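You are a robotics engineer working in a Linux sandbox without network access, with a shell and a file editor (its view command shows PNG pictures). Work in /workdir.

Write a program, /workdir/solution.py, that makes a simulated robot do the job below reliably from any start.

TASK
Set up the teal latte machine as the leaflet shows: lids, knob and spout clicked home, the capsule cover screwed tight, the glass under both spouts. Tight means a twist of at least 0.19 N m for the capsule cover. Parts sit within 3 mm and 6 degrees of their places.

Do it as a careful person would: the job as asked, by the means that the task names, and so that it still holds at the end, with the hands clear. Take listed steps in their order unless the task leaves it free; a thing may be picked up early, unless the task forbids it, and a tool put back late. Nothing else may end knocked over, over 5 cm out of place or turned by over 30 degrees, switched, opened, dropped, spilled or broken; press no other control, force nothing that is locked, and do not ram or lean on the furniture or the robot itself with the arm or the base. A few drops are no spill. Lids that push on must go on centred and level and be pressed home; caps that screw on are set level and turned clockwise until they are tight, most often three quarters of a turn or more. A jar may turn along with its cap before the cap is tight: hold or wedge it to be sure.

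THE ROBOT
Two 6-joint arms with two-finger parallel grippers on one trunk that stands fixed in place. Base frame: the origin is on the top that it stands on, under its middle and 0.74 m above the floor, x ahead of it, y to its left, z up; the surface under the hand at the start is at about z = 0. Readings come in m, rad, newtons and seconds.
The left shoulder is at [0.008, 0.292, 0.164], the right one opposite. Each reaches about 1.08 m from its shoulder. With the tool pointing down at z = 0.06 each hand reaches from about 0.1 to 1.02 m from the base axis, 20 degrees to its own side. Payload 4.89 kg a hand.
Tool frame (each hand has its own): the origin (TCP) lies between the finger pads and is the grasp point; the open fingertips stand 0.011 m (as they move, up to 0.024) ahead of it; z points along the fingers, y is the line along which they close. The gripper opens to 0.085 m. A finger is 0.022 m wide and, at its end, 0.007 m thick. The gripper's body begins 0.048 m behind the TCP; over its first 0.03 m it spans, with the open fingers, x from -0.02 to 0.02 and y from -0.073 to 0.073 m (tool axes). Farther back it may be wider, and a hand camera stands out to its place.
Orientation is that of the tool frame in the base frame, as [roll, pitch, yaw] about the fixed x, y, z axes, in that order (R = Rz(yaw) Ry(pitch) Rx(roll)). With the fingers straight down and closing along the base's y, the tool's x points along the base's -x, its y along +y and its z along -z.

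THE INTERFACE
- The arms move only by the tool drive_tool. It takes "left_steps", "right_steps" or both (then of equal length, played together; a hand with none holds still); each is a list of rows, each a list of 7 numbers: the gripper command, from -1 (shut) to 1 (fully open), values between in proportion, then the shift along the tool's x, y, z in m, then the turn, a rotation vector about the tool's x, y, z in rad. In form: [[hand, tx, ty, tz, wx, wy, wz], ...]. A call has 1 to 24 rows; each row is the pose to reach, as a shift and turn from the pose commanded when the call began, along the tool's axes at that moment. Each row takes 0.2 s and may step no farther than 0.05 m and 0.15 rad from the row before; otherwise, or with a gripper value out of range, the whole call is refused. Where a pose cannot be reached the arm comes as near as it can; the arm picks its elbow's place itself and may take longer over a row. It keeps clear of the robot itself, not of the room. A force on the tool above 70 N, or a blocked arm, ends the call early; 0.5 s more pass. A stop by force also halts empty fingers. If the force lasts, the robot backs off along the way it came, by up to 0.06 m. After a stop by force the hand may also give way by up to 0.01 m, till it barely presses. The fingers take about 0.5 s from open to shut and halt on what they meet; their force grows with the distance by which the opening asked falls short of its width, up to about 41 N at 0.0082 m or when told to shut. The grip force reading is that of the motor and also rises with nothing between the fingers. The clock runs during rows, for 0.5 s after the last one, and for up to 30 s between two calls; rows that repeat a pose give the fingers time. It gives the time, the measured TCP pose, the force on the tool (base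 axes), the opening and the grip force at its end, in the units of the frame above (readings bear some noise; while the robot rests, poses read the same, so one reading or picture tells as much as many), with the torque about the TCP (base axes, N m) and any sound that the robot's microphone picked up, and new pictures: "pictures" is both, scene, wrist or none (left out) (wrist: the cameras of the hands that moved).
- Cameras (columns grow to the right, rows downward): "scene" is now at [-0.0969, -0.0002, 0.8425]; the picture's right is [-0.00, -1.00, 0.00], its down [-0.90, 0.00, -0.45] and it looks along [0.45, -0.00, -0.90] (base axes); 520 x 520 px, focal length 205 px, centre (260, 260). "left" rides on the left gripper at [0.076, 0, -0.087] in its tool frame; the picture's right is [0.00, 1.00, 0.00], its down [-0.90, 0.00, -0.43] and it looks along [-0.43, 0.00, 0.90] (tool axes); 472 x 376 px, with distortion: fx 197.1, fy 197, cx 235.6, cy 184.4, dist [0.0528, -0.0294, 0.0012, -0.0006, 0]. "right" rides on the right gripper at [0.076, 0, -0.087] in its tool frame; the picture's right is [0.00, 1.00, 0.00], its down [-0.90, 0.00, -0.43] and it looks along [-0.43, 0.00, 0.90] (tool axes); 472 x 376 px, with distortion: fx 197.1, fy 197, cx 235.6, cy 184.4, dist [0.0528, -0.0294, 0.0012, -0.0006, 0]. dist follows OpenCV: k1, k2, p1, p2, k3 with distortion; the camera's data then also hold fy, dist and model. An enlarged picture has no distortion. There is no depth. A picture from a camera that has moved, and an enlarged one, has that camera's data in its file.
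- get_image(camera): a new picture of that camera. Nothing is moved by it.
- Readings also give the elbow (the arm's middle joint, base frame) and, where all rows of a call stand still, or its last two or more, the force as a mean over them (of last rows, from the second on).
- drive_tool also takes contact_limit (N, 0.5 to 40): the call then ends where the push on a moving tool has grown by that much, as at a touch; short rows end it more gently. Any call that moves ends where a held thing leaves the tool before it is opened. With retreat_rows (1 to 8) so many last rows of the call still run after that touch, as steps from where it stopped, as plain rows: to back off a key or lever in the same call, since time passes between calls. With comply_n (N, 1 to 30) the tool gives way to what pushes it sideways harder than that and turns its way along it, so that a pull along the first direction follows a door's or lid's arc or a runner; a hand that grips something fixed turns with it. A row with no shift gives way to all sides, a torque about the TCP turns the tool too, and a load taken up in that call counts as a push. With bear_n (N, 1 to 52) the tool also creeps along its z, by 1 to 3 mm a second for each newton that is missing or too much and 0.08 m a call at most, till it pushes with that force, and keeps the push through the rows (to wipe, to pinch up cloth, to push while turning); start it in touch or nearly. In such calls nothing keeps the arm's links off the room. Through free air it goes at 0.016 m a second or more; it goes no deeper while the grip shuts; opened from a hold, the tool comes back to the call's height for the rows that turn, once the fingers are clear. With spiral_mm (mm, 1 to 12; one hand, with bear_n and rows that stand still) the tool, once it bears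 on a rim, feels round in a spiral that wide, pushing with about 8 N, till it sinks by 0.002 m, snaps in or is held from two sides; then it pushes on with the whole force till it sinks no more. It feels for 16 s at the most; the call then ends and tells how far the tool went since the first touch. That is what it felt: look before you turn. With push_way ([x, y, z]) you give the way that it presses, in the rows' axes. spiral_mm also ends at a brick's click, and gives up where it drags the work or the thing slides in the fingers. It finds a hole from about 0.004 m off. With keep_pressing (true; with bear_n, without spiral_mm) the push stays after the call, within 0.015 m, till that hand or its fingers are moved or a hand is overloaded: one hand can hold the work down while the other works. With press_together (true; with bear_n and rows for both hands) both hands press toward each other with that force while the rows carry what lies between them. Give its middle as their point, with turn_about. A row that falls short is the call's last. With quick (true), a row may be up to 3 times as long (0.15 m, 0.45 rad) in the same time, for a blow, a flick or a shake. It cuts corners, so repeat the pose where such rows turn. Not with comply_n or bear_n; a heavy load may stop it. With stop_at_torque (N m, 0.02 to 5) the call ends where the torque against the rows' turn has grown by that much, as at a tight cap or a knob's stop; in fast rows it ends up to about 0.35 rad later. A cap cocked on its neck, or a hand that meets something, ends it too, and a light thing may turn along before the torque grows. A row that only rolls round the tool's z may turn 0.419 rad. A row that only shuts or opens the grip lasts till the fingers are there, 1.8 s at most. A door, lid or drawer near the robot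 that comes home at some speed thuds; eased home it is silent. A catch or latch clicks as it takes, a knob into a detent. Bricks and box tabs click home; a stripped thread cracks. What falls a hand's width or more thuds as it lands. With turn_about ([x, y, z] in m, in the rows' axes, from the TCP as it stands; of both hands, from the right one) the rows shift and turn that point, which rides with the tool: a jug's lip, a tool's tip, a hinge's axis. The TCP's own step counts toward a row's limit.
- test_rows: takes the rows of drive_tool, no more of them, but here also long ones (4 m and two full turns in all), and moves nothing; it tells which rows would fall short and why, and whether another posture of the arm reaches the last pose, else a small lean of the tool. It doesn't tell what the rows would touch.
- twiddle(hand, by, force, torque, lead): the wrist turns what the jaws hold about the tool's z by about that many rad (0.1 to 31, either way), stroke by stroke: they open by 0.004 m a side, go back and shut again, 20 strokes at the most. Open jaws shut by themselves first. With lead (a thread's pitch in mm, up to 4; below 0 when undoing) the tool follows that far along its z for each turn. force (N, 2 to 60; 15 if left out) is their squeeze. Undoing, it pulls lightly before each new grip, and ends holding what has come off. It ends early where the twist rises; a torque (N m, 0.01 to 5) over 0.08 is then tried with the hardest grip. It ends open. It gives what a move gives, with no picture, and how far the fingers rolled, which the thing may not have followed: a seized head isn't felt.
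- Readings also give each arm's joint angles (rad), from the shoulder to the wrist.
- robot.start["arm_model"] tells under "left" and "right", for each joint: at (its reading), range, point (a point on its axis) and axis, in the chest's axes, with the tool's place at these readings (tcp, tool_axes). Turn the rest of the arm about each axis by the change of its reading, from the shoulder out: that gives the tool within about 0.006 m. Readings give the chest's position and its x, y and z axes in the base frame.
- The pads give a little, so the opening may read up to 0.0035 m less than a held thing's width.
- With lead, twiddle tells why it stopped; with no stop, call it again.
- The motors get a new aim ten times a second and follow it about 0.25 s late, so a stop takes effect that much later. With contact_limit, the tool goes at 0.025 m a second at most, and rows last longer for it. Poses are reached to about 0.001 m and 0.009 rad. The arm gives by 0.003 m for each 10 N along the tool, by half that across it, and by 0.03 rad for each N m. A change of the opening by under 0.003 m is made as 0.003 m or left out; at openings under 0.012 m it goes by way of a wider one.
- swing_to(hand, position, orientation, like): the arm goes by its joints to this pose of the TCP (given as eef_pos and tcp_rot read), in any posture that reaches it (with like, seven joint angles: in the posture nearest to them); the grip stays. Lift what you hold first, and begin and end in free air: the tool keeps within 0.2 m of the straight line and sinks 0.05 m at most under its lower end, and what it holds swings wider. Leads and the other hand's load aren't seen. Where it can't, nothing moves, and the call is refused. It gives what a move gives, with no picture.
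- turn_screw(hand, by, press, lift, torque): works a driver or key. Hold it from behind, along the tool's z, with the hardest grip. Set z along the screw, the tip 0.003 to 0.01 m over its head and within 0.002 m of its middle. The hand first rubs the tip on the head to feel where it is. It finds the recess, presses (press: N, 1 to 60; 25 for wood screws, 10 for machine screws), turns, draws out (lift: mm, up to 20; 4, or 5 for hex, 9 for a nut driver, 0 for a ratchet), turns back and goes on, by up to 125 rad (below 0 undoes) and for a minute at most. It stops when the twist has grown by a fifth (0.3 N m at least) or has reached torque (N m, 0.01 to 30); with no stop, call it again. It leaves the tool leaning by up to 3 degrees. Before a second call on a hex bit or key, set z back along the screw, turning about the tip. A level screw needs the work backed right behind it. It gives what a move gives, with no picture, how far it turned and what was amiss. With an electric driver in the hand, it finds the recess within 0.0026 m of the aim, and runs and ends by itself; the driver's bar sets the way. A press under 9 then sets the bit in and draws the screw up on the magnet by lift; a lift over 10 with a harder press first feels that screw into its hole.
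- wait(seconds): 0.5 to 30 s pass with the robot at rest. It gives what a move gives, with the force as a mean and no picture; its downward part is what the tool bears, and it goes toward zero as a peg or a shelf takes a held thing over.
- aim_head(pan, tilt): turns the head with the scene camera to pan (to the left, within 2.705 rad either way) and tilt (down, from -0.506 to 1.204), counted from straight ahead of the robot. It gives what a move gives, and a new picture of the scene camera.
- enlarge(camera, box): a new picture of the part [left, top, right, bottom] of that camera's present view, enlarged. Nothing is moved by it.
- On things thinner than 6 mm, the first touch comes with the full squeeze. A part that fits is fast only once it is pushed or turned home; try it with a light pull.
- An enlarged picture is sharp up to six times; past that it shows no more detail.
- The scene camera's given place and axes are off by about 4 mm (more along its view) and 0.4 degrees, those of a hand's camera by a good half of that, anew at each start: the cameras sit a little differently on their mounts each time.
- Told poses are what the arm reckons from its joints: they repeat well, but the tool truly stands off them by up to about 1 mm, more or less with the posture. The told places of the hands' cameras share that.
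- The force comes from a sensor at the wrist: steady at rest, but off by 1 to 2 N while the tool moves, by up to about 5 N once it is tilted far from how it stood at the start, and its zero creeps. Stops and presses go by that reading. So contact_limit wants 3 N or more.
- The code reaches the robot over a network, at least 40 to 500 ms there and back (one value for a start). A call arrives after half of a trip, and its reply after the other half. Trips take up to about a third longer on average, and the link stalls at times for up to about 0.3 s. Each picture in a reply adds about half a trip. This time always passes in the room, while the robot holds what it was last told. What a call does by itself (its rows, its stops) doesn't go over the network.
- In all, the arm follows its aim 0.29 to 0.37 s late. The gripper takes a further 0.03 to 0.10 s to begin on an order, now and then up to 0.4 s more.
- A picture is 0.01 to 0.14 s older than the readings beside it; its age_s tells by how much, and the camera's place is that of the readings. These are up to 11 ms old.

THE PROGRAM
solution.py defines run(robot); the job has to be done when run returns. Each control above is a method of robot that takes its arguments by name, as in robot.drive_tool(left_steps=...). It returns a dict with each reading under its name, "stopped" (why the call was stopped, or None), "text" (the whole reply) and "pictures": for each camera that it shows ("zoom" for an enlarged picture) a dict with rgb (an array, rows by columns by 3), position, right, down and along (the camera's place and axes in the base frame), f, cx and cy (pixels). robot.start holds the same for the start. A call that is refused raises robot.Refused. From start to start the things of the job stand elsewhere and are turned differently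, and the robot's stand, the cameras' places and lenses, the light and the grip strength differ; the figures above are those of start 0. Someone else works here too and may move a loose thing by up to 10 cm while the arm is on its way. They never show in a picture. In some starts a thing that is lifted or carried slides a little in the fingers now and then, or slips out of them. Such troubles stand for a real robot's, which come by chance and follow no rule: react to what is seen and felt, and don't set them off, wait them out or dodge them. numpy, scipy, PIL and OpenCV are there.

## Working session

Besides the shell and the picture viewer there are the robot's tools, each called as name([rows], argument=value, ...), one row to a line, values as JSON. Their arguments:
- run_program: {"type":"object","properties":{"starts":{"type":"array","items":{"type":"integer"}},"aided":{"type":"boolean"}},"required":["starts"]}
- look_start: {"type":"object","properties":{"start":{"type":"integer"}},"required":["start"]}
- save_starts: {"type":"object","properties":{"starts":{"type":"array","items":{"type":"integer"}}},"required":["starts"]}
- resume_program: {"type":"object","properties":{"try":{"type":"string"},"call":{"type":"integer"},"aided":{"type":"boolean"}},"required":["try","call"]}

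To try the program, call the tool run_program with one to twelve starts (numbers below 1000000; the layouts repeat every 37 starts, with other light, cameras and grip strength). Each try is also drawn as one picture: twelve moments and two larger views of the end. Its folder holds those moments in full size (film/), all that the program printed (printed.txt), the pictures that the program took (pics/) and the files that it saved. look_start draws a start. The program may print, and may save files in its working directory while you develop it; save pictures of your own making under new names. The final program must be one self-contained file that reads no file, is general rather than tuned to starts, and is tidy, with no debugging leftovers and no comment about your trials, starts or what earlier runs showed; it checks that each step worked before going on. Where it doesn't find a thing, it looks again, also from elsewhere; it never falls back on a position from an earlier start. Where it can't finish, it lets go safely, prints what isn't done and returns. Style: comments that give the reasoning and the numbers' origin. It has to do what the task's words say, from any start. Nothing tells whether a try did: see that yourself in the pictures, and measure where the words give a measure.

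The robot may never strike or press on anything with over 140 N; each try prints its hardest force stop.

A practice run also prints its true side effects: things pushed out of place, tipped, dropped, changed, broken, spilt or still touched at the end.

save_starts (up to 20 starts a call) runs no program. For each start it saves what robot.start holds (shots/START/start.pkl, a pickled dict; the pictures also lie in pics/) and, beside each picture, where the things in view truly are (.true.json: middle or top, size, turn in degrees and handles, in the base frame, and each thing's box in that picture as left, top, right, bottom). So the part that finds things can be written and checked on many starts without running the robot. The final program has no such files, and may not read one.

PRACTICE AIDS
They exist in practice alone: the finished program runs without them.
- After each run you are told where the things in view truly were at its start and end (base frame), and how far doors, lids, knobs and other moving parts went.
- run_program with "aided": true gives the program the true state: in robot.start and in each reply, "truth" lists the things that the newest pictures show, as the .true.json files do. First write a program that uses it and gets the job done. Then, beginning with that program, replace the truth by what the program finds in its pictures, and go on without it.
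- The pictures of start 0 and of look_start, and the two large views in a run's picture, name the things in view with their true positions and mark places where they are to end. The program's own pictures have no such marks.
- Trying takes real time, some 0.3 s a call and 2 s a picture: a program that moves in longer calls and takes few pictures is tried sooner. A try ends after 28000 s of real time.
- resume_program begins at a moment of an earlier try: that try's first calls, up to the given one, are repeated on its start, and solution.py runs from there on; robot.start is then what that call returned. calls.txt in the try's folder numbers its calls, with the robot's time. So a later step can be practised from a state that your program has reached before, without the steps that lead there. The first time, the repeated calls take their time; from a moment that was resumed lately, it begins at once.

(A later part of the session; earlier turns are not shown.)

```bash
cd /workdir && cat src/h_plan.py src/i_look.py
```

```text
# --------------------------------------------------------------- planning

# rest: the idle arm's joints. tool: the pose, in the part's frame, of the grip as it is turned for taking.
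# spot: where on the bench the part goes (None: into its seat), spin: how it is turned there.
Plan = namedtuple('Plan', 'cost part hand rest grip tool spot spin')

# Room between each finger and a part, on the way to it and from it.
PLAY = 6 * MM
# The tray is let into its bay this far out, so that the fingers stay in front of the machine.
TRAY_OUT = 26 * MM
# An idle arm holds its hand high: (pan in degrees towards the middle, lift, elbow).
RESTS = np.array([(pan * DEG, lift, elbow, lift + elbow, math.pi / 2, 0) for pan, lift, elbow in
                  ((0, -.25, 1.7), (0, -.7, 1.95), (-25, -.25, 1.7), (-25, -.7, 1.95), (20, -.15, 1.55), (25, -.7, 1.95),
                   (0, -.15, 1.35), (0, -1.05, 2.05), (25, -1.05, 2.05), (50, -1.05, 2.05), (20, .15, .9),
                   (45, -.1, 1.), (45, .25, .75), (45, -.4, 1.1), (60, -.05, .75), (60, .3, .5), (75, 0, .6))])


def opened(width):
    return min(.085, width + 2 * PLAY)


def chain(corners, count):
    """Poses along the straight lines between these."""
    return [corners[0]] + [between(a, b, k / count) for a, b in zip(corners, corners[1:]) for k in range(1, count + 1)]


def hover(part, pose, tool):
    """The tool above its grip on a part, with the fingertips 35 mm higher than the part."""
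    tool = pose @ tool
    return raised(tool, part.shape.heights(pose)[1] + .035 - apply(tool, (0, 0, fingertip(.085)))[2])


def backed(tool):
    """The tool drawn back so far that its fingers are clear of what they held."""
    return tool @ shift(z=-.05)


class Planner(Cell):
    """Works out which hand takes a part, how, and what has to make way first."""

    def __init__(self, robot):
        super().__init__(robot)
        self.failures = Counter()

    def loose(self, places):
        return {part: places[part] for part in PARTS if part in places and part not in self.seated + list(IN_BLOCK)}

    def seat_of(self, part, host=None):
        """Where the hand lets go of a part, by its host's place or by this pose of the host."""
        seat = (self.places[part.host] if host is None else host) @ part.seat
        return seat @ shift(y=-TRAY_OUT) if part is TRAY else seat

    def way_in(self, part, goal):
        """A part's poses on its way to a goal: where it is looked at, just before it enters, and there."""
        def off(front, height):
            return shift(*self.places.get(MACHINE, goal)[:3, :3] @ (0, -front, height)) @ goal

        if on_bench(part, goal):
            return [raised(goal, .04), raised(goal, 4 * MM), goal]
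        if part is GLASS:
            # It slides in from the front, sinking as it goes: the milk spout passes only 5 mm over its rim.
            return [off(.08, 4.5 * MM), off(0, 2 * MM), goal]
        # The hand is too tall to lift the grid straight over the tray, under the machine's head.
        return [off(.02 * (part is GRID), part.depth + .035), off(0, part.depth + 3 * MM), goal]

    def tray_push(self, hand, places):
        """The shut fingers' poses above the tray's front, before it, and where it is home; or None."""
        machine, fingers = self.places[MACHINE], hand_balls(0)[0]
        ways = []
        for lean, spin in itertools.product((12, 22), (0, 45, -45, 90, -90)):
            tool = tool_at((3 * MM, 0, .018), 90 * DEG, lean * DEG, 0) @ turn(z=spin * DEG)
            middles = apply(tool, fingers[:, :3])
            foremost = (middles[:, 1] + fingers[:, 3])[middles[:, 2] < .032].max()
            ways.append([machine @ shift(0, -.082 - foremost - front, height) @ tool
                         for front, height in ((TRAY_OUT + 6 * MM, .05), (TRAY_OUT + 6 * MM, 0), (0, 0))])
        space = Space(hand, without(places, TRAY), self.other(hand), None)
        gaps = space.line_gaps([chain(way, 3) for way in ways], 0)
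        return ways[gaps.argmax()] if gaps.max() > 3 * MM else None

    def fingertip_press(self, hand, part):
        """The shut fingers' poses above a part's top and on it; or None."""
        top, ways = apply(self.places[part], (0, 0, part.height)), []
        for tilt, yaw in itertools.product((0, 12, -12, 25, -25), range(0, 360, 30)):
            # A tilted hand presses with the lower corner of its pads, 11 mm off their middle.
            tool = tool_at(top, yaw * DEG, tilt * DEG, 0) @ shift(x=-11 * MM * np.sign(tilt))
            ways.append([raised(tool, .03), tool])
        gaps = Space(hand, without(self.places, part), self.other(hand), self.other(hand).joints).line_gaps(ways, 0)
        costs = np.arange(len(ways)) // 12 + .2 * np.abs(hand.solve([way[0] for way in ways]) - hand.joints).sum(1)
        costs = np.where(gaps > 3 * MM, costs + .01 / np.maximum(gaps, 1e-4), np.inf)
        return ways[costs.argmin()] if np.isfinite(costs.min()) else None

    def rests(self, hand):
        """The postures in which this arm may idle, its present one first."""
        rests = RESTS[self.space(hand, beside=False).gaps(RESTS, .085, hand.load) > .012]
        return sorted(rests, key=lambda rest: np.abs(rest - hand.joints).max() > .05) or [hand.joints]

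    def options(self, part, pose, grips, places, line):
        """For each hand and each grip that has room along line(tool): the cost, the part's turn, and the line.

        'pose' is where the part is when it is taken or let go.
        """
        spaces = {hand: Space(hand, without(places, part), self.other(hand), None) for hand in self.hands}
        out = {}
        for grip in grips:
            # The fingers come from above, and they close level on a part that lies.
            rises = [(pose @ spin @ grip.tool)[2] for spin in part.turns]
            spins = [spin for spin, rise in zip(part.turns, rises)
                     if rise[2] < -.3 and (abs(rise[1]) < .1 or not fallen(pose))]
            lines = [line(spin @ grip.tool) for spin in spins]
            for hand in self.hands if lines else ():
                gaps = spaces[hand].line_gaps(lines, opened(grip.width))
                pan, _, elbow, _, _, roll = hand.solve([poses[-1] for poses in lines]).T
                strain = .15 * np.abs(roll) + 3 * np.maximum(np.abs(elbow - 1.7) - .7, 0) + 1.5 * np.maximum(pan - .8, 0)
                costs = np.where(gaps > 2.5 * MM, .02 / np.maximum(gaps, 1e-4) + strain, np.inf)
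                best = costs.argmin()
                if np.isfinite(costs[best]):
                    out[hand, grip] = costs[best], spins[best], lines[best]
        return out

    def takes(self, part, places):
        pose = places[part]
        return self.options(part, pose, part.fallen_grips if fallen(pose) else part.grips, places,
                            lambda tool: chain([hover(part, pose, tool), pose @ tool], 3))

    def puts(self, part, goal, places, takes):
        """The options for bringing a part to a goal, among these pairs of a hand and a grip."""
        way = chain(self.way_in(part, goal), 3)
        hulls = np.array([apply(pose, part.shape.hull) for pose in way])
        if clearance(hulls, self.loose(without(places, part))).min() < 4 * MM:
            return {}
        if not on_bench(part, goal):
            # The cover is turned about the tool's axis, and a push across that axis bends the wrist.
            steepest = 0 if part is COVER else 15 if part.catch and part not in IN_BLOCK else 90
            hands = [hand for hand in self.hands if part is not TRAY or self.tray_push(hand, places)]
            takes = [(hand, grip) for hand, grip in takes if hand in hands and grip.tilt <= steepest]
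        out = self.options(part, goal, dict.fromkeys(grip for _, grip in takes), places,
                           lambda tool: [pose @ tool for pose in way] + [backed(goal @ tool)])
        return {pair: out[pair] for pair in takes if pair in out}

    def plan(self, part, spot=None, taken=None):
        """The best way to bring a part to this spot, or else to its seat; or None.

        It is taken from its place, unless it has been taken by an earlier plan.
        """
        goal = self.seat_of(part) if spot is None else spot
        takes = ({(taken.hand, taken.grip): (0, taken.tool @ inv(taken.grip.tool), [taken.hand.pose])} if taken
                 else self.takes(part, self.places))
        plans, beside = [], {}
        for (hand, grip), put in self.puts(part, goal, self.places, takes).items():
            if hand not in beside:
                beside[hand] = [(rest, Space(hand, {}, self.other(hand), rest)) for rest in self.rests(self.other(hand))]
            take = takes[hand, grip]
            cost = take[0] + put[0] + grip.cost + self.failures[hand, grip] ** 2 + self.failures[hand, part]
            joints = hand.solve(take[2] + put[2])
            clear = ((order, rest) for order, (rest, space) in enumerate(beside[hand])
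                     if space.gaps(joints, .085).min() > 5 * MM)
            plans += [Plan(cost + .3 * order, part, hand, rest, grip, take[1] @ grip.tool, spot, put[1] @ inv(take[1]))
                      for order, rest in itertools.islice(clear, 2)]
        for plan in sorted(plans, key=lambda plan: plan.cost)[:8]:
            hand = plan.hand
            above, entry = hand.solve([takes[hand, plan.grip][2][0], self.way_in(part, goal @ plan.spin)[0] @ plan.tool])
            there, back = (Space(hand, places, self.other(hand), plan.rest)
                           for places in (self.places, without(self.places, part)))
            if ((taken or there.route(hand.joints, above, .085) is not None)
                    and back.route(above, entry, plan.grip.width, (part, inv(plan.tool))) is not None):
                return plan
        return None

    def spots(self, part, here, rest):
        """Poses in which a part may wait on the bench in this rest, the roomiest and those nearest to 'here' first."""
        if part in IN_BLOCK and not fallen(rest):
            # It can't stand, but in its hole.
            for yaw in range(0, 360, 45) if BLOCK in self.places else ():
                yield self.places[BLOCK] @ shift(*IN_BLOCK[part][:3, 3]) @ turn(z=yaw * DEG)
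            return
        radius = np.hypot(*apply(rest, part.shape.hull)[:, :2].T).max()
        points = np.array([(x, y, .01) for x in np.arange(.1, .53, .02) for y in np.arange(-.44, .47, .02)])
        room = clearance(points, without(self.places, part, BENCH)) - radius
        for hand in self.hands:
            # The shoulder sweeps 0.22 m round the arm's foot.
            room = np.minimum(room, np.hypot(*(points - hand.base * hand.mirror)[:, :2].T) - .2 - radius / 2)
        # The lane in front of the bay stays free for the tray, the grid and the glass.
        machine = self.places.get(MACHINE, np.eye(4))
        u, v = apply(inv(machine), points)[:, :2].T
        room = np.minimum(room, np.maximum(np.abs(u) - .06, -v - .17) - radius)
        away = np.hypot(*(points - here[:3, 3])[:, :2].T)
        merit = np.minimum(room, .07) - .04 * away
        yaws = (0, 90, 45, -45, 180, -90, 135, -135)[:8 if fallen(rest) else 4 if len(part.turns) < 3 else 1]
        for _ in range(5):
            best = points[merit.argmax()]
            if room[merit.argmax()] < .015:
                return
            for yaw in yaws:
                yield standing(*best[:2], yaw_of(machine) + yaw * DEG) @ rest
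            merit[np.hypot(*(points - best)[:, :2].T) < .07] = -1

    def aside(self, part, helps, rest=np.eye(4)):
        """A plan that sets a loose part down on a free spot where it helps; or None."""
        takes = self.takes(part, self.places)
        for spot in self.spots(part, self.places[part], rest) if takes else ():
            if self.puts(part, spot, self.places, takes) and helps({**self.places, part: spot}):
                if plan := self.plan(part, spot):
                    return plan
        return None

    def parking(self, hand):
        """A pose on the bench at which this hand can set down what it holds; or None."""
        part, held = hand.load[0], (hand, Grip(inv(hand.load[1]), hand.width, 0, 0))
        for rest in [np.eye(4)] + [rest for rest, _ in part.falls]:
            for spot in self.spots(part, hand.load_pose, rest):
                for _, spin, _ in self.puts(part, spot, self.places, [held]).values():
                    if self.route(hand, hand.solve(hand.carrying_to(self.way_in(part, spot @ spin)[0]))[0]) is not None:
                        return spot @ spin
        return None

    def reaches(self, part, goal, places):
        """Whether one grip serves both to take a part and to bring it to a goal."""
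        return bool(self.puts(part, goal, places, self.takes(part, places)))

    def righting(self, part, twice=True):
        """A plan that turns a fallen part towards its feet, or else lays it where that can be done; or None."""
        def onward(places):
            supposed = copy.copy(self)
            supposed.places = places
            return supposed.plan(part) or supposed.righting(part, False)

        lean = lean_of(self.places[part])
        for rest in sorted([np.eye(4)] + [rest for rest, _ in part.falls], key=lean_of):
            if lean_of(rest) < lean - .1:
                plan = self.aside(part, bool, rest)
            else:
                plan = twice and lean_of(rest) < lean + .1 and self.aside(part, onward, rest)
            if plan:
                return plan
        return None

    def detour(self, part):
        """A plan for a move to a free spot that brings this part nearer to its seat; or None.

        The part itself may wait there, turned for a better grip, or what stands in its way.
        """
        goal = self.seat_of(part)

        def direct(places):
            return self.reaches(part, goal, places)

        def by_a_spot(places):
            return bool(self.takes(part, places)
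                        and self.puts(part, goal, places, list(itertools.product(self.hands, part.grips))))

        if fallen(self.places[part]):
            plan = self.righting(part)
        else:
            plan = part not in IN_BLOCK and by_a_spot(self.places) and self.aside(part, direct)
        if plan:
            return plan
        # What is in the way shows when the loose parts are put back, the farthest first, on a bare bench.
        loose = self.loose(without(self.places, part))
        places, blocking = without(self.places, *loose), []
        works = direct if direct(places) else by_a_spot
        ends = np.array([self.places[part][:2, 3], goal[:2, 3]])
        nearest = sorted(loose, key=lambda other: np.hypot(*(ends - loose[other][:2, 3]).T).min())
        for other in nearest[::-1] if works(places) else ():
            if works({**places, other: loose[other]}):
                places[other] = loose[other]
            else:
                blocking.insert(0, other)
        # If those are hemmed in themselves, their neighbours go first.
        for other in blocking + [other for other in nearest[:4] if blocking and other not in blocking]:
            plan = self.aside(other, lambda after: works({**places, other: after[other]}))
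            if plan:
                return plan
        return None


# -------------------------------------------------------------- surveying

# A square of the bench, to be searched in one picture, and the places of such squares.
PATCH = Thing('patch', Shape().mark(110, 110, 0, 10).mark(55, 55, 0, 10))
PATCHES = [shift(x, y) for x in (.1, .3, .5) for y in (-.42, -.22, -.02, .18, .36, .54)]
# From this merit on, a guess is worth a close look.
HUNCH = .33


class Surveyor(Planner):
    """Finds the things: the scene camera gives hunches, which a hand's camera confirms."""

    def __init__(self, robot):
        super().__init__(robot)
        self.ready = False
        self.unfound = set()

    def idle(self, hand, rests):
        """Bring an arm into one of these rests; if need be, the other arm makes way first."""
        other = self.other(hand)
        for aside in [other.joints, *self.rests(other)[:5]]:
            if self.gets_to(other, [aside]) and self.gets_to(hand, rests):
                return
        raise Trouble(f'no free way for the {hand.side} hand')

    def retire(self, *hands):
        for hand in hands:
            self.idle(hand, self.rests(hand)[:6])

    # --- looking

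    def middle_view(self):
        """The scene camera's view of the middle of the bench, up to the leaflet's height."""
        return self.look(None, [(x, y, z) for x, z in ((.2, 0), (.72, .38)) for y in (-.3, .32)], 0)

    def tiles(self):
        """The scene camera's view of the whole bench, in six pictures that overlap."""
        return [self.look(None, [(x + a, y + b, 0) for a in (-.17, .17) for b in (-.19, .19)], 0)
                for x in (.15, .45) for y in (-.34, .02, .38)]

    def glance(self, thing, pose, hands, margin):
        """A picture of a thing by the first of these cameras that has it in sight as it stands; or None."""
        for hand in hands:
            view = self.outlook(hand)
            sight = view.pose[:3, 3] - pose[:3, 3]
            # At six times, a hand's camera has 1.8 pixels to the millimetre at 0.65 m.
            near = hand is None or norm(sight) < min(.65, 1.5 * sight[2])
            if near and visible(view, thing.shape, pose) > (.6 if thing is MACHINE else .9):
                return self.look(hand, apply(pose, thing.shape.hull), margin)
        return None

    def eye_at(self, hand, point, distance, heading, slant):
        """The tool pose from which the hand's camera looks at this point, this far off the vertical.

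        The point is put 15 degrees above the picture's middle, where the fingers don't hide it.
        """
        sight = unit(hand.camera.on_carrier[:3, :3] @ (0, -math.tan(15 * DEG), 1))
        tool = turn(z=heading) @ turn(y=math.pi - slant + math.asin(-sight[0]))
        return shift(*point) @ tool @ shift(*-(hand.camera.on_carrier[:3, 3] + distance * sight))

    def go_and_see(self, hand, thing, pose, margin, headings=np.arange(8) * 45 * DEG, distance=.38):
        """A picture of a thing from the place that shows most of it for the least way; or None."""
        self.retire(self.other(hand))
        points = apply(pose, thing.shape.hull)
        # Seen from 24 degrees off the vertical, both the top and the sides of a thing show well.
        slants, headings = np.transpose(list(itertools.product(np.array([24, 12, 36]) * DEG, headings)))
        joints = hand.solve([self.eye_at(hand, (points.min(0) + points.max(0)) / 2, distance, heading, slant)
                             for slant, heading in zip(slants, headings)])
        free = self.space(hand).gaps(joints, hand.width, hand.load) > .025
        ways = np.abs(joints - hand.joints) @ (1, 1, 1, .5, .5, .3) + 4 * np.abs(slants - 24 * DEG)
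        merits = {k: visible(self.outlook(hand, joints[k]), thing.shape, pose) - .02 * ways[k]
                  for k in np.flatnonzero(free)}
        best = [joints[k] for k in sorted(merits, key=merits.get, reverse=True)[:3] if merits[k] > .2]
        return self.look(hand, points, margin) if self.gets_to(hand, best) else None

    def close_look(self, thing, pose, margin):
        """A picture of a thing by a hand's camera, a free and near one if it can be; or None."""
        hands = sorted(self.hands, key=lambda hand: (bool(hand.load), norm(hand.base * hand.mirror - pose[:3, 3])))
        return (self.glance(thing, pose, hands, margin)
                or next(filter(None, (self.go_and_see(hand, thing, pose, margin) for hand in hands)), None))

    # --- the cameras' mounts

    def calibrate(self, hand):
        """Find how the hand's camera really sits, from views of the machine from three sides."""
        machine = self.places[MACHINE]
        headings = yaw_of(machine) + (90 - hand.mirror[1] * np.array([0, -80, 80])) * DEG
        views = list(filter(None, (self.go_and_see(hand, MACHINE, machine, .02, heading + np.array([0, -.3, .3]), .33)
                                   for heading in headings)))
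        terms = [(view, MACHINE.shape, lambda x, view=view: inv(view.told @ nudge(x[6:])) @ machine @ nudge(x[:6]))
                 for view in views]
        spread = np.r_[(10, 10, .3, .03, .03, 1) * MM_DEG, (3.5, 3.5, 3.5, .25, .25, .25) * MM_DEG]
        # By the scene camera the machine may be 20 mm off, as far as from one of its edges to the next.
        starts = [np.zeros(6)] + [x for view in views for x in hunt(view, MACHINE.shape, machine, spread[:6], machine)[:2]]
        x, met = max((fit(terms, spread, (7, 5, 3, 2, 1.2, .8, .8), np.r_[start, np.zeros(6)]) for start in starts),
                     key=lambda result: result[1])
        if len(views) < 2 or met < SEEN:
            raise Trouble(f'the {hand.side} camera does not show the machine where it was found')
        hand.camera.mount[:] = x[6:]
        self.places[MACHINE] = machine @ nudge(x[:6])

    def get_bearings(self):
        """Find the machine and the leaflet, and by the machine how the three cameras sit."""
        for thing in (MACHINE, LEAFLET, ROOM):
            self.places.pop(thing, None)
        views = [self.middle_view()]
        for hand in (*self.hands, None):
            for worth, thing, pose in candidates(self.attitudes([MACHINE, LEAFLET]), views):
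                if worth > FOUND and vacant(thing, pose, self.places):
                    self.places.setdefault(thing, pose)
            if MACHINE in self.places and LEAFLET in self.places:
                break
            if hand is None:
                raise Trouble('the machine and its leaflet are not both in sight')
            self.retire(hand)
            views = [self.middle_view(), self.look(hand, [(.2, -.5, 0), (.2, .5, 0), (.7, 0, .4)], 0)]
        self.places[ROOM] = self.places[LEAFLET]
        # The hunches keep the shoulders off the tall things while the hands go round the machine.
        self.hunches = []
        self.suspect(self.tiles())
        guessed = self.places[MACHINE]
        for hand in self.hands:
            self.calibrate(hand)
        self.retire(*self.hands)
        view, machine = self.middle_view(), self.places[MACHINE]
        # The scene camera's error shifts all things about alike.
        error = shift(*machine[:3, 3] - guessed[:3, 3])
        self.hunches = [(thing, error @ pose) for thing, pose in self.hunches]
        start = np.r_[(inv(view.told) @ error @ view.pose)[:3, 3], view.mount[3:]]
        mount, met = fit([(view, MACHINE.shape, lambda x: inv(view.told @ nudge(x)) @ machine)],
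                         (4, 4, 6, .4, .4, .4) * MM_DEG, (5, 5, 3, 2, 1.2, 1), start)
        if met < SEEN:
            raise Trouble('the scene camera does not show the machine where the hands saw it')
        self.scene.mount[:] = mount
        self.places[ROOM] = self.places[LEAFLET] = refit(
            view, LEAFLET.shape, error @ self.places[LEAFLET], (6, 6, .5, .05, .05, .5) * MM_DEG, (10, 7, 5, 3, 2))[0]
        self.ready = True

    # --- keeping track

    def suspect(self, views):
        self.hunches += [(thing, pose) for worth, thing, pose in candidates(self.attitudes(self.missing()), views)
                         if worth > HUNCH]

    def review(self):
        """Someone else works here too: see that what stands loose, and is in sight, has stayed where it was."""
        for thing, pose in without(self.places, BENCH, MAST, LEAFLET, ROOM).items():
            view = on_bench(thing, pose) and self.glance(thing, pose, [*self.hands, None], .015)
            if view:
                found, met, _ = judge([view], thing, pose)
                if met < .4 or norm(found[:3, 3] - pose[:3, 3]) > 5 * MM:
                    self.lose(thing, pose)

    def follow_hunches(self):
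        """Take a close look at each hunch, and keep what that shows."""
        while hunches := self.open_hunches():
            thing, pose = hunches[0]
            view = self.close_look(thing, pose, .04)
            self.tried.append((thing, pose))
            if not view:
                continue
            view.places = without(self.with_seated({**self.places, thing: pose}), thing)
            worth, thing, found = identify(view, self.attitudes(self.missing()), (thing, pose))
            # Far from the picture's middle, only a very good fit is taken without a second look.
            aside = norm((middle_of(thing, found) - middle_of(*hunches[0]))[:2, 3]) > .015
            if worth > (.7 if aside else FOUND):
                self.places[thing] = found
                self.with_seated(self.places)
            elif aside and worth > HUNCH:
                self.hunches.insert(0, (thing, found))

    def survey(self, part):
        """Know where everything is. What has been searched for in vain is searched for again when its turn comes."""
        if self.ready:
            self.review()
        else:
            self.get_bearings()
        self.follow_hunches()
        sought = set(self.missing()) - self.unfound | {MACHINE, part}
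        for patch in [None] + sorted(PATCHES, key=lambda patch: min(norm(patch[:3, 3] - point) for point in self.trail)):
            if not sought & set(self.missing()):
                break
            if patch is None:
                self.retire(*[hand for hand in self.hands if not hand.load])
            self.suspect([self.middle_view(), *self.tiles()] if patch is None
                         else list(filter(None, [self.close_look(PATCH, patch, .03)])))
            self.follow_hunches()
        self.hunches, self.tried, self.unfound = [], [], set(self.missing())
        for thing in {MACHINE, part} & self.unfound:
            # Next time it is also looked for lying down.
            self.dropped.add(thing)
            self.failures[thing] += 1
            raise Trouble(f'the {thing.name} is nowhere to be seen')
```

```bash
cd /workdir && cat src/j_job.py
```

```text
# ---------------------------------------------------------------- the job

# Where a part lands on its seat's rim, it is tried at these offsets (m), in steps smaller than the tightest fit.
# The fingers centre it between them, so it is likelier to be off along the pads (x).
PECKS = sorted(((.9 * MM * (i + j % 2 / 2), .8 * MM * j) for i in range(-5, 5) for j in range(-3, 4)),
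               key=lambda peck: math.hypot(peck[0] / 1.6, peck[1]))[:40]


class Job(Surveyor):

    # --- measuring

    def measure(self, hand, part):
        """Put a loose part's place right by a close look, or give it up if it isn't there."""
        pose = self.places[part]
        self.places[part], met = locate(self.look(hand, apply(pose, part.shape.hull)), part, pose)
        if met < .45:
            self.lose(part, pose)
            raise Trouble(f'the {part.name} does not show where it was')

    def measure_load(self, hand):
        """See how the load sits in the fingers, where it may have slid. If the picture doesn't tell, touch will."""
        part, pose = hand.load[0], hand.load_pose
        view = self.look(hand, apply(pose, part.shape.hull), .02)
        x, y, z = apply(hand.pose, (0, 0, fingertip(hand.width) - 7 * MM))
        pads = standing(x, y, hand.pads_yaw, z)
        found, met = seek(view, part.shape, pose, BY_ITS_HEAD if part in IN_BLOCK else IN_HAND, pads)
        if met > .4:
            hand.load = part, inv(hand.pose) @ found

    def measure_seat(self, hand, part):
        """The seat as this camera sees it from here.

        The load is measured from the same place, so the errors of camera and arm cancel out.
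        """
        host = self.places[part.host]
        reach = max(part.radius + .015, .045)
        mouth = apply(host @ part.seat, [(x, y, part.depth) for x in (-reach, reach) for y in (-reach, reach)])
        view = self.look(hand, mouth, 0)
        # By itself a dark or a clear host can mislead, so the machine is first fitted with all that sits on it.
        seen = inv(view.pose) @ host
        x, met = fit([(view, thing.shape, lambda x, there=inv(host) @ self.places[thing]: seen @ nudge(x) @ there)
                      for thing in (MACHINE, *self.seated)], AS_A_WHOLE, (5, 3, 2, 1.2, .8, .8))
        # If the machine has just been found anew, it is this picture that is poor.
        if met < .4 and not self.failures[MACHINE, part]:
            self.failures[MACHINE, part] += 1
            self.lose(MACHINE, self.places[MACHINE])
            raise Trouble('the machine does not show where it was')
        closer, met = refit(view, part.host.shape, host @ nudge(x), WITH_PLAY, (2, 1, .8, .8))
        return self.seat_of(part, closer if met > SEEN else host @ nudge(x))

    # --- taking

    def take(self, plan):
        part, hand, width = plan.part, plan.hand, plan.grip.width
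        self.idle(self.other(hand), [plan.rest])
        self.travel(hand, hover(part, self.places[part], plan.tool))
        self.jaws(hand, opened(width))
        self.measure(hand, part)
        goal = self.places[part] @ plan.tool
        self.go(hand, hover(part, self.places[part], plan.tool))
        self.line(hand, goal, contact_limit=5)
        # The lowest grips leave only a millimetre under the fingers, so a touch at the very end is the bench.
        if norm(hand.pose[:3, 3] - goal[:3, 3]) > 3 * MM:
            self.lose(part, self.places[part])
            raise Trouble(f'the fingers met something on their way down to the {part.name}')
        # Someone may have moved it meanwhile, so the last look comes just before the fingers shut.
        self.measure(hand, part)
        pose = self.places[part]
        self.settle(hand, pose @ plan.tool, within=.4 * MM)
        # The capsule is thin and gets half the squeeze.
        self.jaws(hand, width - (4 * MM if part is CAPSULE else 10 * MM))
        if not hand.opening + MM < hand.width < width + 2 * MM:
            self.jaws(hand, opened(width))
            self.lose(part, pose)
            raise Trouble(f'the fingers did not meet the {part.name}')
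        hand.load = part, inv(hand.pose) @ self.places.pop(part)
        self.go(hand, hover(part, pose, plan.tool), .012)
        self.measure_load(hand)

    # --- placing

    def set_down(self, hand, spot):
        """Lower the load onto this spot of the bench till it touches, or into its hole in the block, and let go."""
        part = hand.load[0]
        self.travel(hand, hand.carrying_to(self.way_in(part, spot)[0]), .05)
        self.measure_load(hand)
        if on_bench(part, spot):
            self.go(hand, hand.carrying_to(raised(spot, 8 * MM)), 8 * MM, contact_limit=5)
            self.line(hand, hand.carrying_to(raised(spot, -.02)), 2 * MM, contact_limit=4)
        else:
            self.insert(hand, part, spot)
        pose = kept_level(part, spot, hand.load_pose)
        try:
            self.let_go(hand)
        finally:
            self.places[part] = pose
            # What is laid on its side may roll or tip, and has to be found anew.
            if fallen(pose) or part in self.dropped:
                self.dropped.add(part)
                self.lose(part, pose)

    def put(self, plan):
        part, hand = plan.part, plan.hand
        self.idle(self.other(hand), [plan.rest])
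        # The machine may have been moved meanwhile, by up to 0.1 m.
        self.travel(hand, hand.carrying_to(self.way_in(part, self.seat_of(part) @ plan.spin)[0]), .11)
        self.measure_load(hand)
        goal = self.measure_seat(hand, part) @ plan.spin
        self.insert(hand, part, goal)
        try:
            if part is COVER:
                self.screw(hand)
            elif part.catch and plan.grip in part.grips:
                # The pads hold some 25 N along them before they slide.
                self.press(hand, 18)
        finally:
            # Whatever goes wrong now, a pull at the part would take its host along.
            self.let_go(hand)
        self.places[part] = goal
        self.finish(hand, part, shift(*self.places[MACHINE][:3, 1] * TRAY_OUT * (part is TRAY)) @ goal)

    def finish(self, hand, part, home):
        """Bring a part that has entered its seat to this pose, and check it."""
        if part is TRAY:
            self.slide_tray(hand)
        elif part.catch and part is not COVER and not self.fast:
            self.press_with_fingertips(hand, part)
        self.places[part] = home
        self.check(hand, part, home)

    def insert(self, hand, part, goal):
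        """Lower the load till it lies in its seat, or on its catch. Where it meets the rim, try beside."""
        def entered():
            """The glass just stands on the grid. Other parts must be about halfway from rim to catch."""
            slack = np.clip(.4 * (part.depth - part.catch), 2 * MM, 5 * MM) if part.depth else 5 * MM
            return hand.load_pose[2, 3] - goal[2, 3] < part.catch + slack

        # A push on the rim of a wide part would tip it in the fingers; a thin stem may rub as it goes in.
        limit = 7 if part in (TUBE, KNOB, SPOUT) else 4
        for peck in PECKS[:1] * 2 + PECKS[1:] * bool(part.depth):
            _, entry, there = self.way_in(part, shift(*apply(turn(z=hand.pads_yaw), (*peck, 0))) @ goal)
            self.go(hand, hand.carrying_to(entry), 8 * MM, contact_limit=5)
            self.settle(hand, hand.carrying_to(entry), hand.load[1][:3, 3])
            self.line(hand, hand.carrying_to(raised(there, -3 * MM)), 1.5 * MM, contact_limit=limit)
            if not entered():
                self.measure_load(hand)
            if entered():
                return
            self.go(hand, raised(hand.pose, entry[2, 3] - hand.load_pose[2, 3]), 5 * MM)
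        raise Trouble(f'the {part.name} does not go into its seat')

    def press(self, hand, force):
        """Push down till there is a click or this force. The arm gives, so that 3 mm add 7 N."""
        start, free, asked = hand.pose, hand.force[2], 0
        while not self.fast and hand.force[2] - free < force and asked < (force / 2 + 3) * MM:
            asked += 3 * MM
            if self.drive(hand, [raised(hand.pose, -k * MM) for k in (1, 2, 3, 3, 3)])['stopped']:
                return
        if asked:
            # Rows count from the pose that was asked for: this only takes the strain off the arm.
            self.line(hand, raised(hand.pose, asked - (start[2, 3] - hand.pose[2, 3])), 4 * MM)

    def press_with_fingertips(self, hand, part):
        """Push a part home from above, with more than the 45 N that the stiffest catch takes."""
        way = self.fingertip_press(hand, part)
        if way is None:
            raise Trouble(f'no room to press the {part.name} home')
        self.jaws(hand, 0)
        self.travel(hand, way[0])
        for _ in range(2):
            self.go(hand, raised(way[1], 6 * MM), contact_limit=5)
            self.line(hand, raised(way[1], -4 * MM), 1.5 * MM, contact_limit=4)
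            self.press(hand, 50)
            self.go(hand, way[0])
            if self.fast:
                return

    def screw(self, hand):
        """Turn the cover till it is tight: 0.3 N m, half as much again as is asked for."""
        rolled = 0
        for _ in range(4):
            text = self.call('twiddle', hand=hand.side, by=6.3, force=25, torque=.3, lead=2)['text']
            rolled += float(re.search(r'rolled: ([-\d.]+)', text)[1])
            if 'torque asked' in text:
                break
        self.fast = 'torque asked' in text and rolled > 1.5 * math.pi
        if not self.fast:
            # Tight after less than three quarters of a turn, it sits cocked; never tight, it has missed the thread.
            self.call('twiddle', hand=hand.side, by=-min(rolled, 9) - 2, force=25, lead=-2)
            raise Trouble('the capsule cover has not run down its thread')

    def let_go(self, hand):
        if hand.load:
            self.places[hand.load[0]], hand.load = hand.load_pose, None
        self.jaws(hand, opened(hand.width + MM))
        self.go(hand, backed(hand.pose), .012)

    def slide_tray(self, hand):
        way = self.tray_push(hand, self.places)
        if way is None:
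            raise Trouble('no room to push the drip tray in')
        above, before, home = way
        self.jaws(hand, 0)
        self.travel(hand, above)
        self.go(hand, before, contact_limit=5)
        self.line(hand, between(before, home, 1.12), 2.5 * MM, contact_limit=5)
        self.go(hand, between(hand.pose, before, .3))
        self.go(hand, raised(hand.pose, .06))

    def check(self, hand, part, goal):
        """See that a part has stayed in its seat, if need be by a second look from elsewhere."""
        if hand.opening < .01:
            self.jaws(hand, .085)
        # The cover's handle may have come to point anywhere.
        spins = part.turns[:12] if part is COVER else [np.eye(4)]
        view = self.look(hand, apply(goal, part.shape.hull))
        for again in (False, True):
            view = again and self.go_and_see(hand, part, goal, .012, distance=.25) or view
            pose = max((goal @ spin for spin in spins), key=lambda pose: refit(view, part.shape, pose, LET_GO[0])[1])
            found, met = seek(view, part.shape, pose, LET_GO, middle_of(part, pose), doubt=.08)
            off = inv(goal) @ found
            # Without a click, only its height can tell that a part is past its catch. The cover has to be tight.
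            past = not part.catch or part is not COVER and off[2, 3] < part.catch / 2
            askew = lean_of(off) if len(part.turns) > 2 else norm(rotvec(off))
            placed = met > .4 and norm(off[:2, 3]) < 2.4 * MM and abs(off[2, 3]) < 3 * MM and askew < 4.5 * DEG
            if placed and past or self.fast and (placed or again):
                # What looks the same turned by half counts as unturned, since further seats go by its axes.
                seat = self.places[part.host] @ part.seat
                self.places[part] = seat @ turn(z=yaw_of(inv(seat) @ found) * (part is COVER))
                self.seated.append(part)
                return
        self.places[part] = found
        if met < SEEN:
            self.lose(part, goal)
        raise Trouble(f'the {part.name} does not sit in its place')

    # --- the whole job

    def back_off(self):
        """Bring a hand that is among things out into free air: up, back along itself, or out of the bay."""
        for hand in self.hands:
            space = self.space(hand)
            here = space.gaps(hand.joints, hand.width, hand.load)[0]
            if here < .015 or hand.pose[2, 3] < .12:
                lines = [chain([hand.pose, shift(*length * way) @ hand.pose], 5)[1:]
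                         for way in (UP, -hand.pose[:3, 2], np.array([-1, 0, .03])) for length in (.07, .03)]
                gaps = np.array([space.gaps(hand.solve(line), hand.width, hand.load) for line in lines])
                merits = np.where(gaps.min(1) > min(here, 0) - 2 * MM, gaps.sum(1), -np.inf)
                if np.isfinite(merits.max()):
                    self.line(hand, lines[merits.argmax()][-1], .01, contact_limit=10)

    def choose(self, part):
        """The plan that puts a part in, or that makes way for it; if need be, with both arms out of the way."""
        for _ in range(2):
            if plan := self.plan(part) or self.detour(part):
                return plan
            self.retire(*self.hands)
        return None

    def home_of(self, part):
        """Where a part that has entered its seat, and is not held, has to end; or None."""
        for spin in part.turns if part in self.places else ():
            seat = self.places[part.host] @ part.seat
            x, y, z = apply(inv(seat), self.places[part][:3, 3])
            if (abs(x) < 4 * MM and -4 * MM - TRAY_OUT * (part is TRAY) < y < 4 * MM and z < part.catch + 3 * MM
                    and norm(rotvec(inv(seat @ spin) @ self.places[part])) < 10 * DEG):
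                return seat @ spin
        return None

    def hand_on(self, plan, tries):
        """Bring a load to where it was to go, by what is known now; or else set it down, to be taken afresh."""
        onward = self.plan(plan.part, plan.spot, plan) if tries < (4 if plan.part in IN_BLOCK else 2) else None
        if onward and onward.spot is None:
            self.put(onward)
        elif onward:
            self.idle(self.other(plan.hand), [onward.rest])
            self.set_down(plan.hand, onward.spot @ onward.spin)
        elif (spot := self.parking(plan.hand)) is not None:
            self.set_down(plan.hand, spot)
        else:
            self.retire(*self.hands)
            raise Trouble(f'no room to set the {plan.part.name} down')

    def install(self, part):
        """Take a part to its seat and bring it home, setting aside what is in the way."""
        plan, tries, troubled, self.fast = None, 0, False, False
        for _ in range(30):
            try:
                if troubled:
                    self.back_off()
                troubled = False
                self.survey(part)
                if plan and plan.hand.load:
                    self.hand_on(plan, tries)
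                # What will not go home at the second time is taken out and put in afresh.
                elif plan and (home := self.home_of(part)) is not None and (self.fast or tries < 2):
                    self.finish(plan.hand, part, home)
                else:
                    plan, tries = self.choose(part), 0
                    if not plan:
                        break
                    self.take(plan)
            except Trouble as trouble:
                print(f'Trouble: {trouble}.')
                troubled, tries = True, tries + 1
                if plan:
                    self.failures.update([(plan.hand, plan.grip), (plan.hand, plan.part)])
                if max(self.failures[MACHINE], self.failures[part]) > 2:
                    break
            if part in self.seated:
                return
        raise Trouble(f'the {part.name} could not be fitted')

    def wind_up(self):
        """Set down what is still held, and bring the hands clear."""
        self.wary |= bool(self.missing())
        for hand in sorted(self.hands, key=lambda hand: not hand.load):
            try:
                self.back_off()
                if hand.load and (spot := self.parking(hand)) is not None:
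                    self.set_down(hand, spot)
                self.retire(hand)
            except Trouble as trouble:
                print(f'Trouble: {trouble}.')


def run(robot):
    job = Job(robot)
    try:
        for part in PARTS:
            job.install(part)
    except Exception as trouble:
        # Whatever the reason, the hands must not be left holding something, or among the things.
        print(f'Giving up: {trouble}.')
    job.wind_up()
    left = [part.name for part in PARTS if part not in job.seated]
    print(f'Not fitted: {", ".join(left)}.' if left else 'The latte machine is set up.')
```

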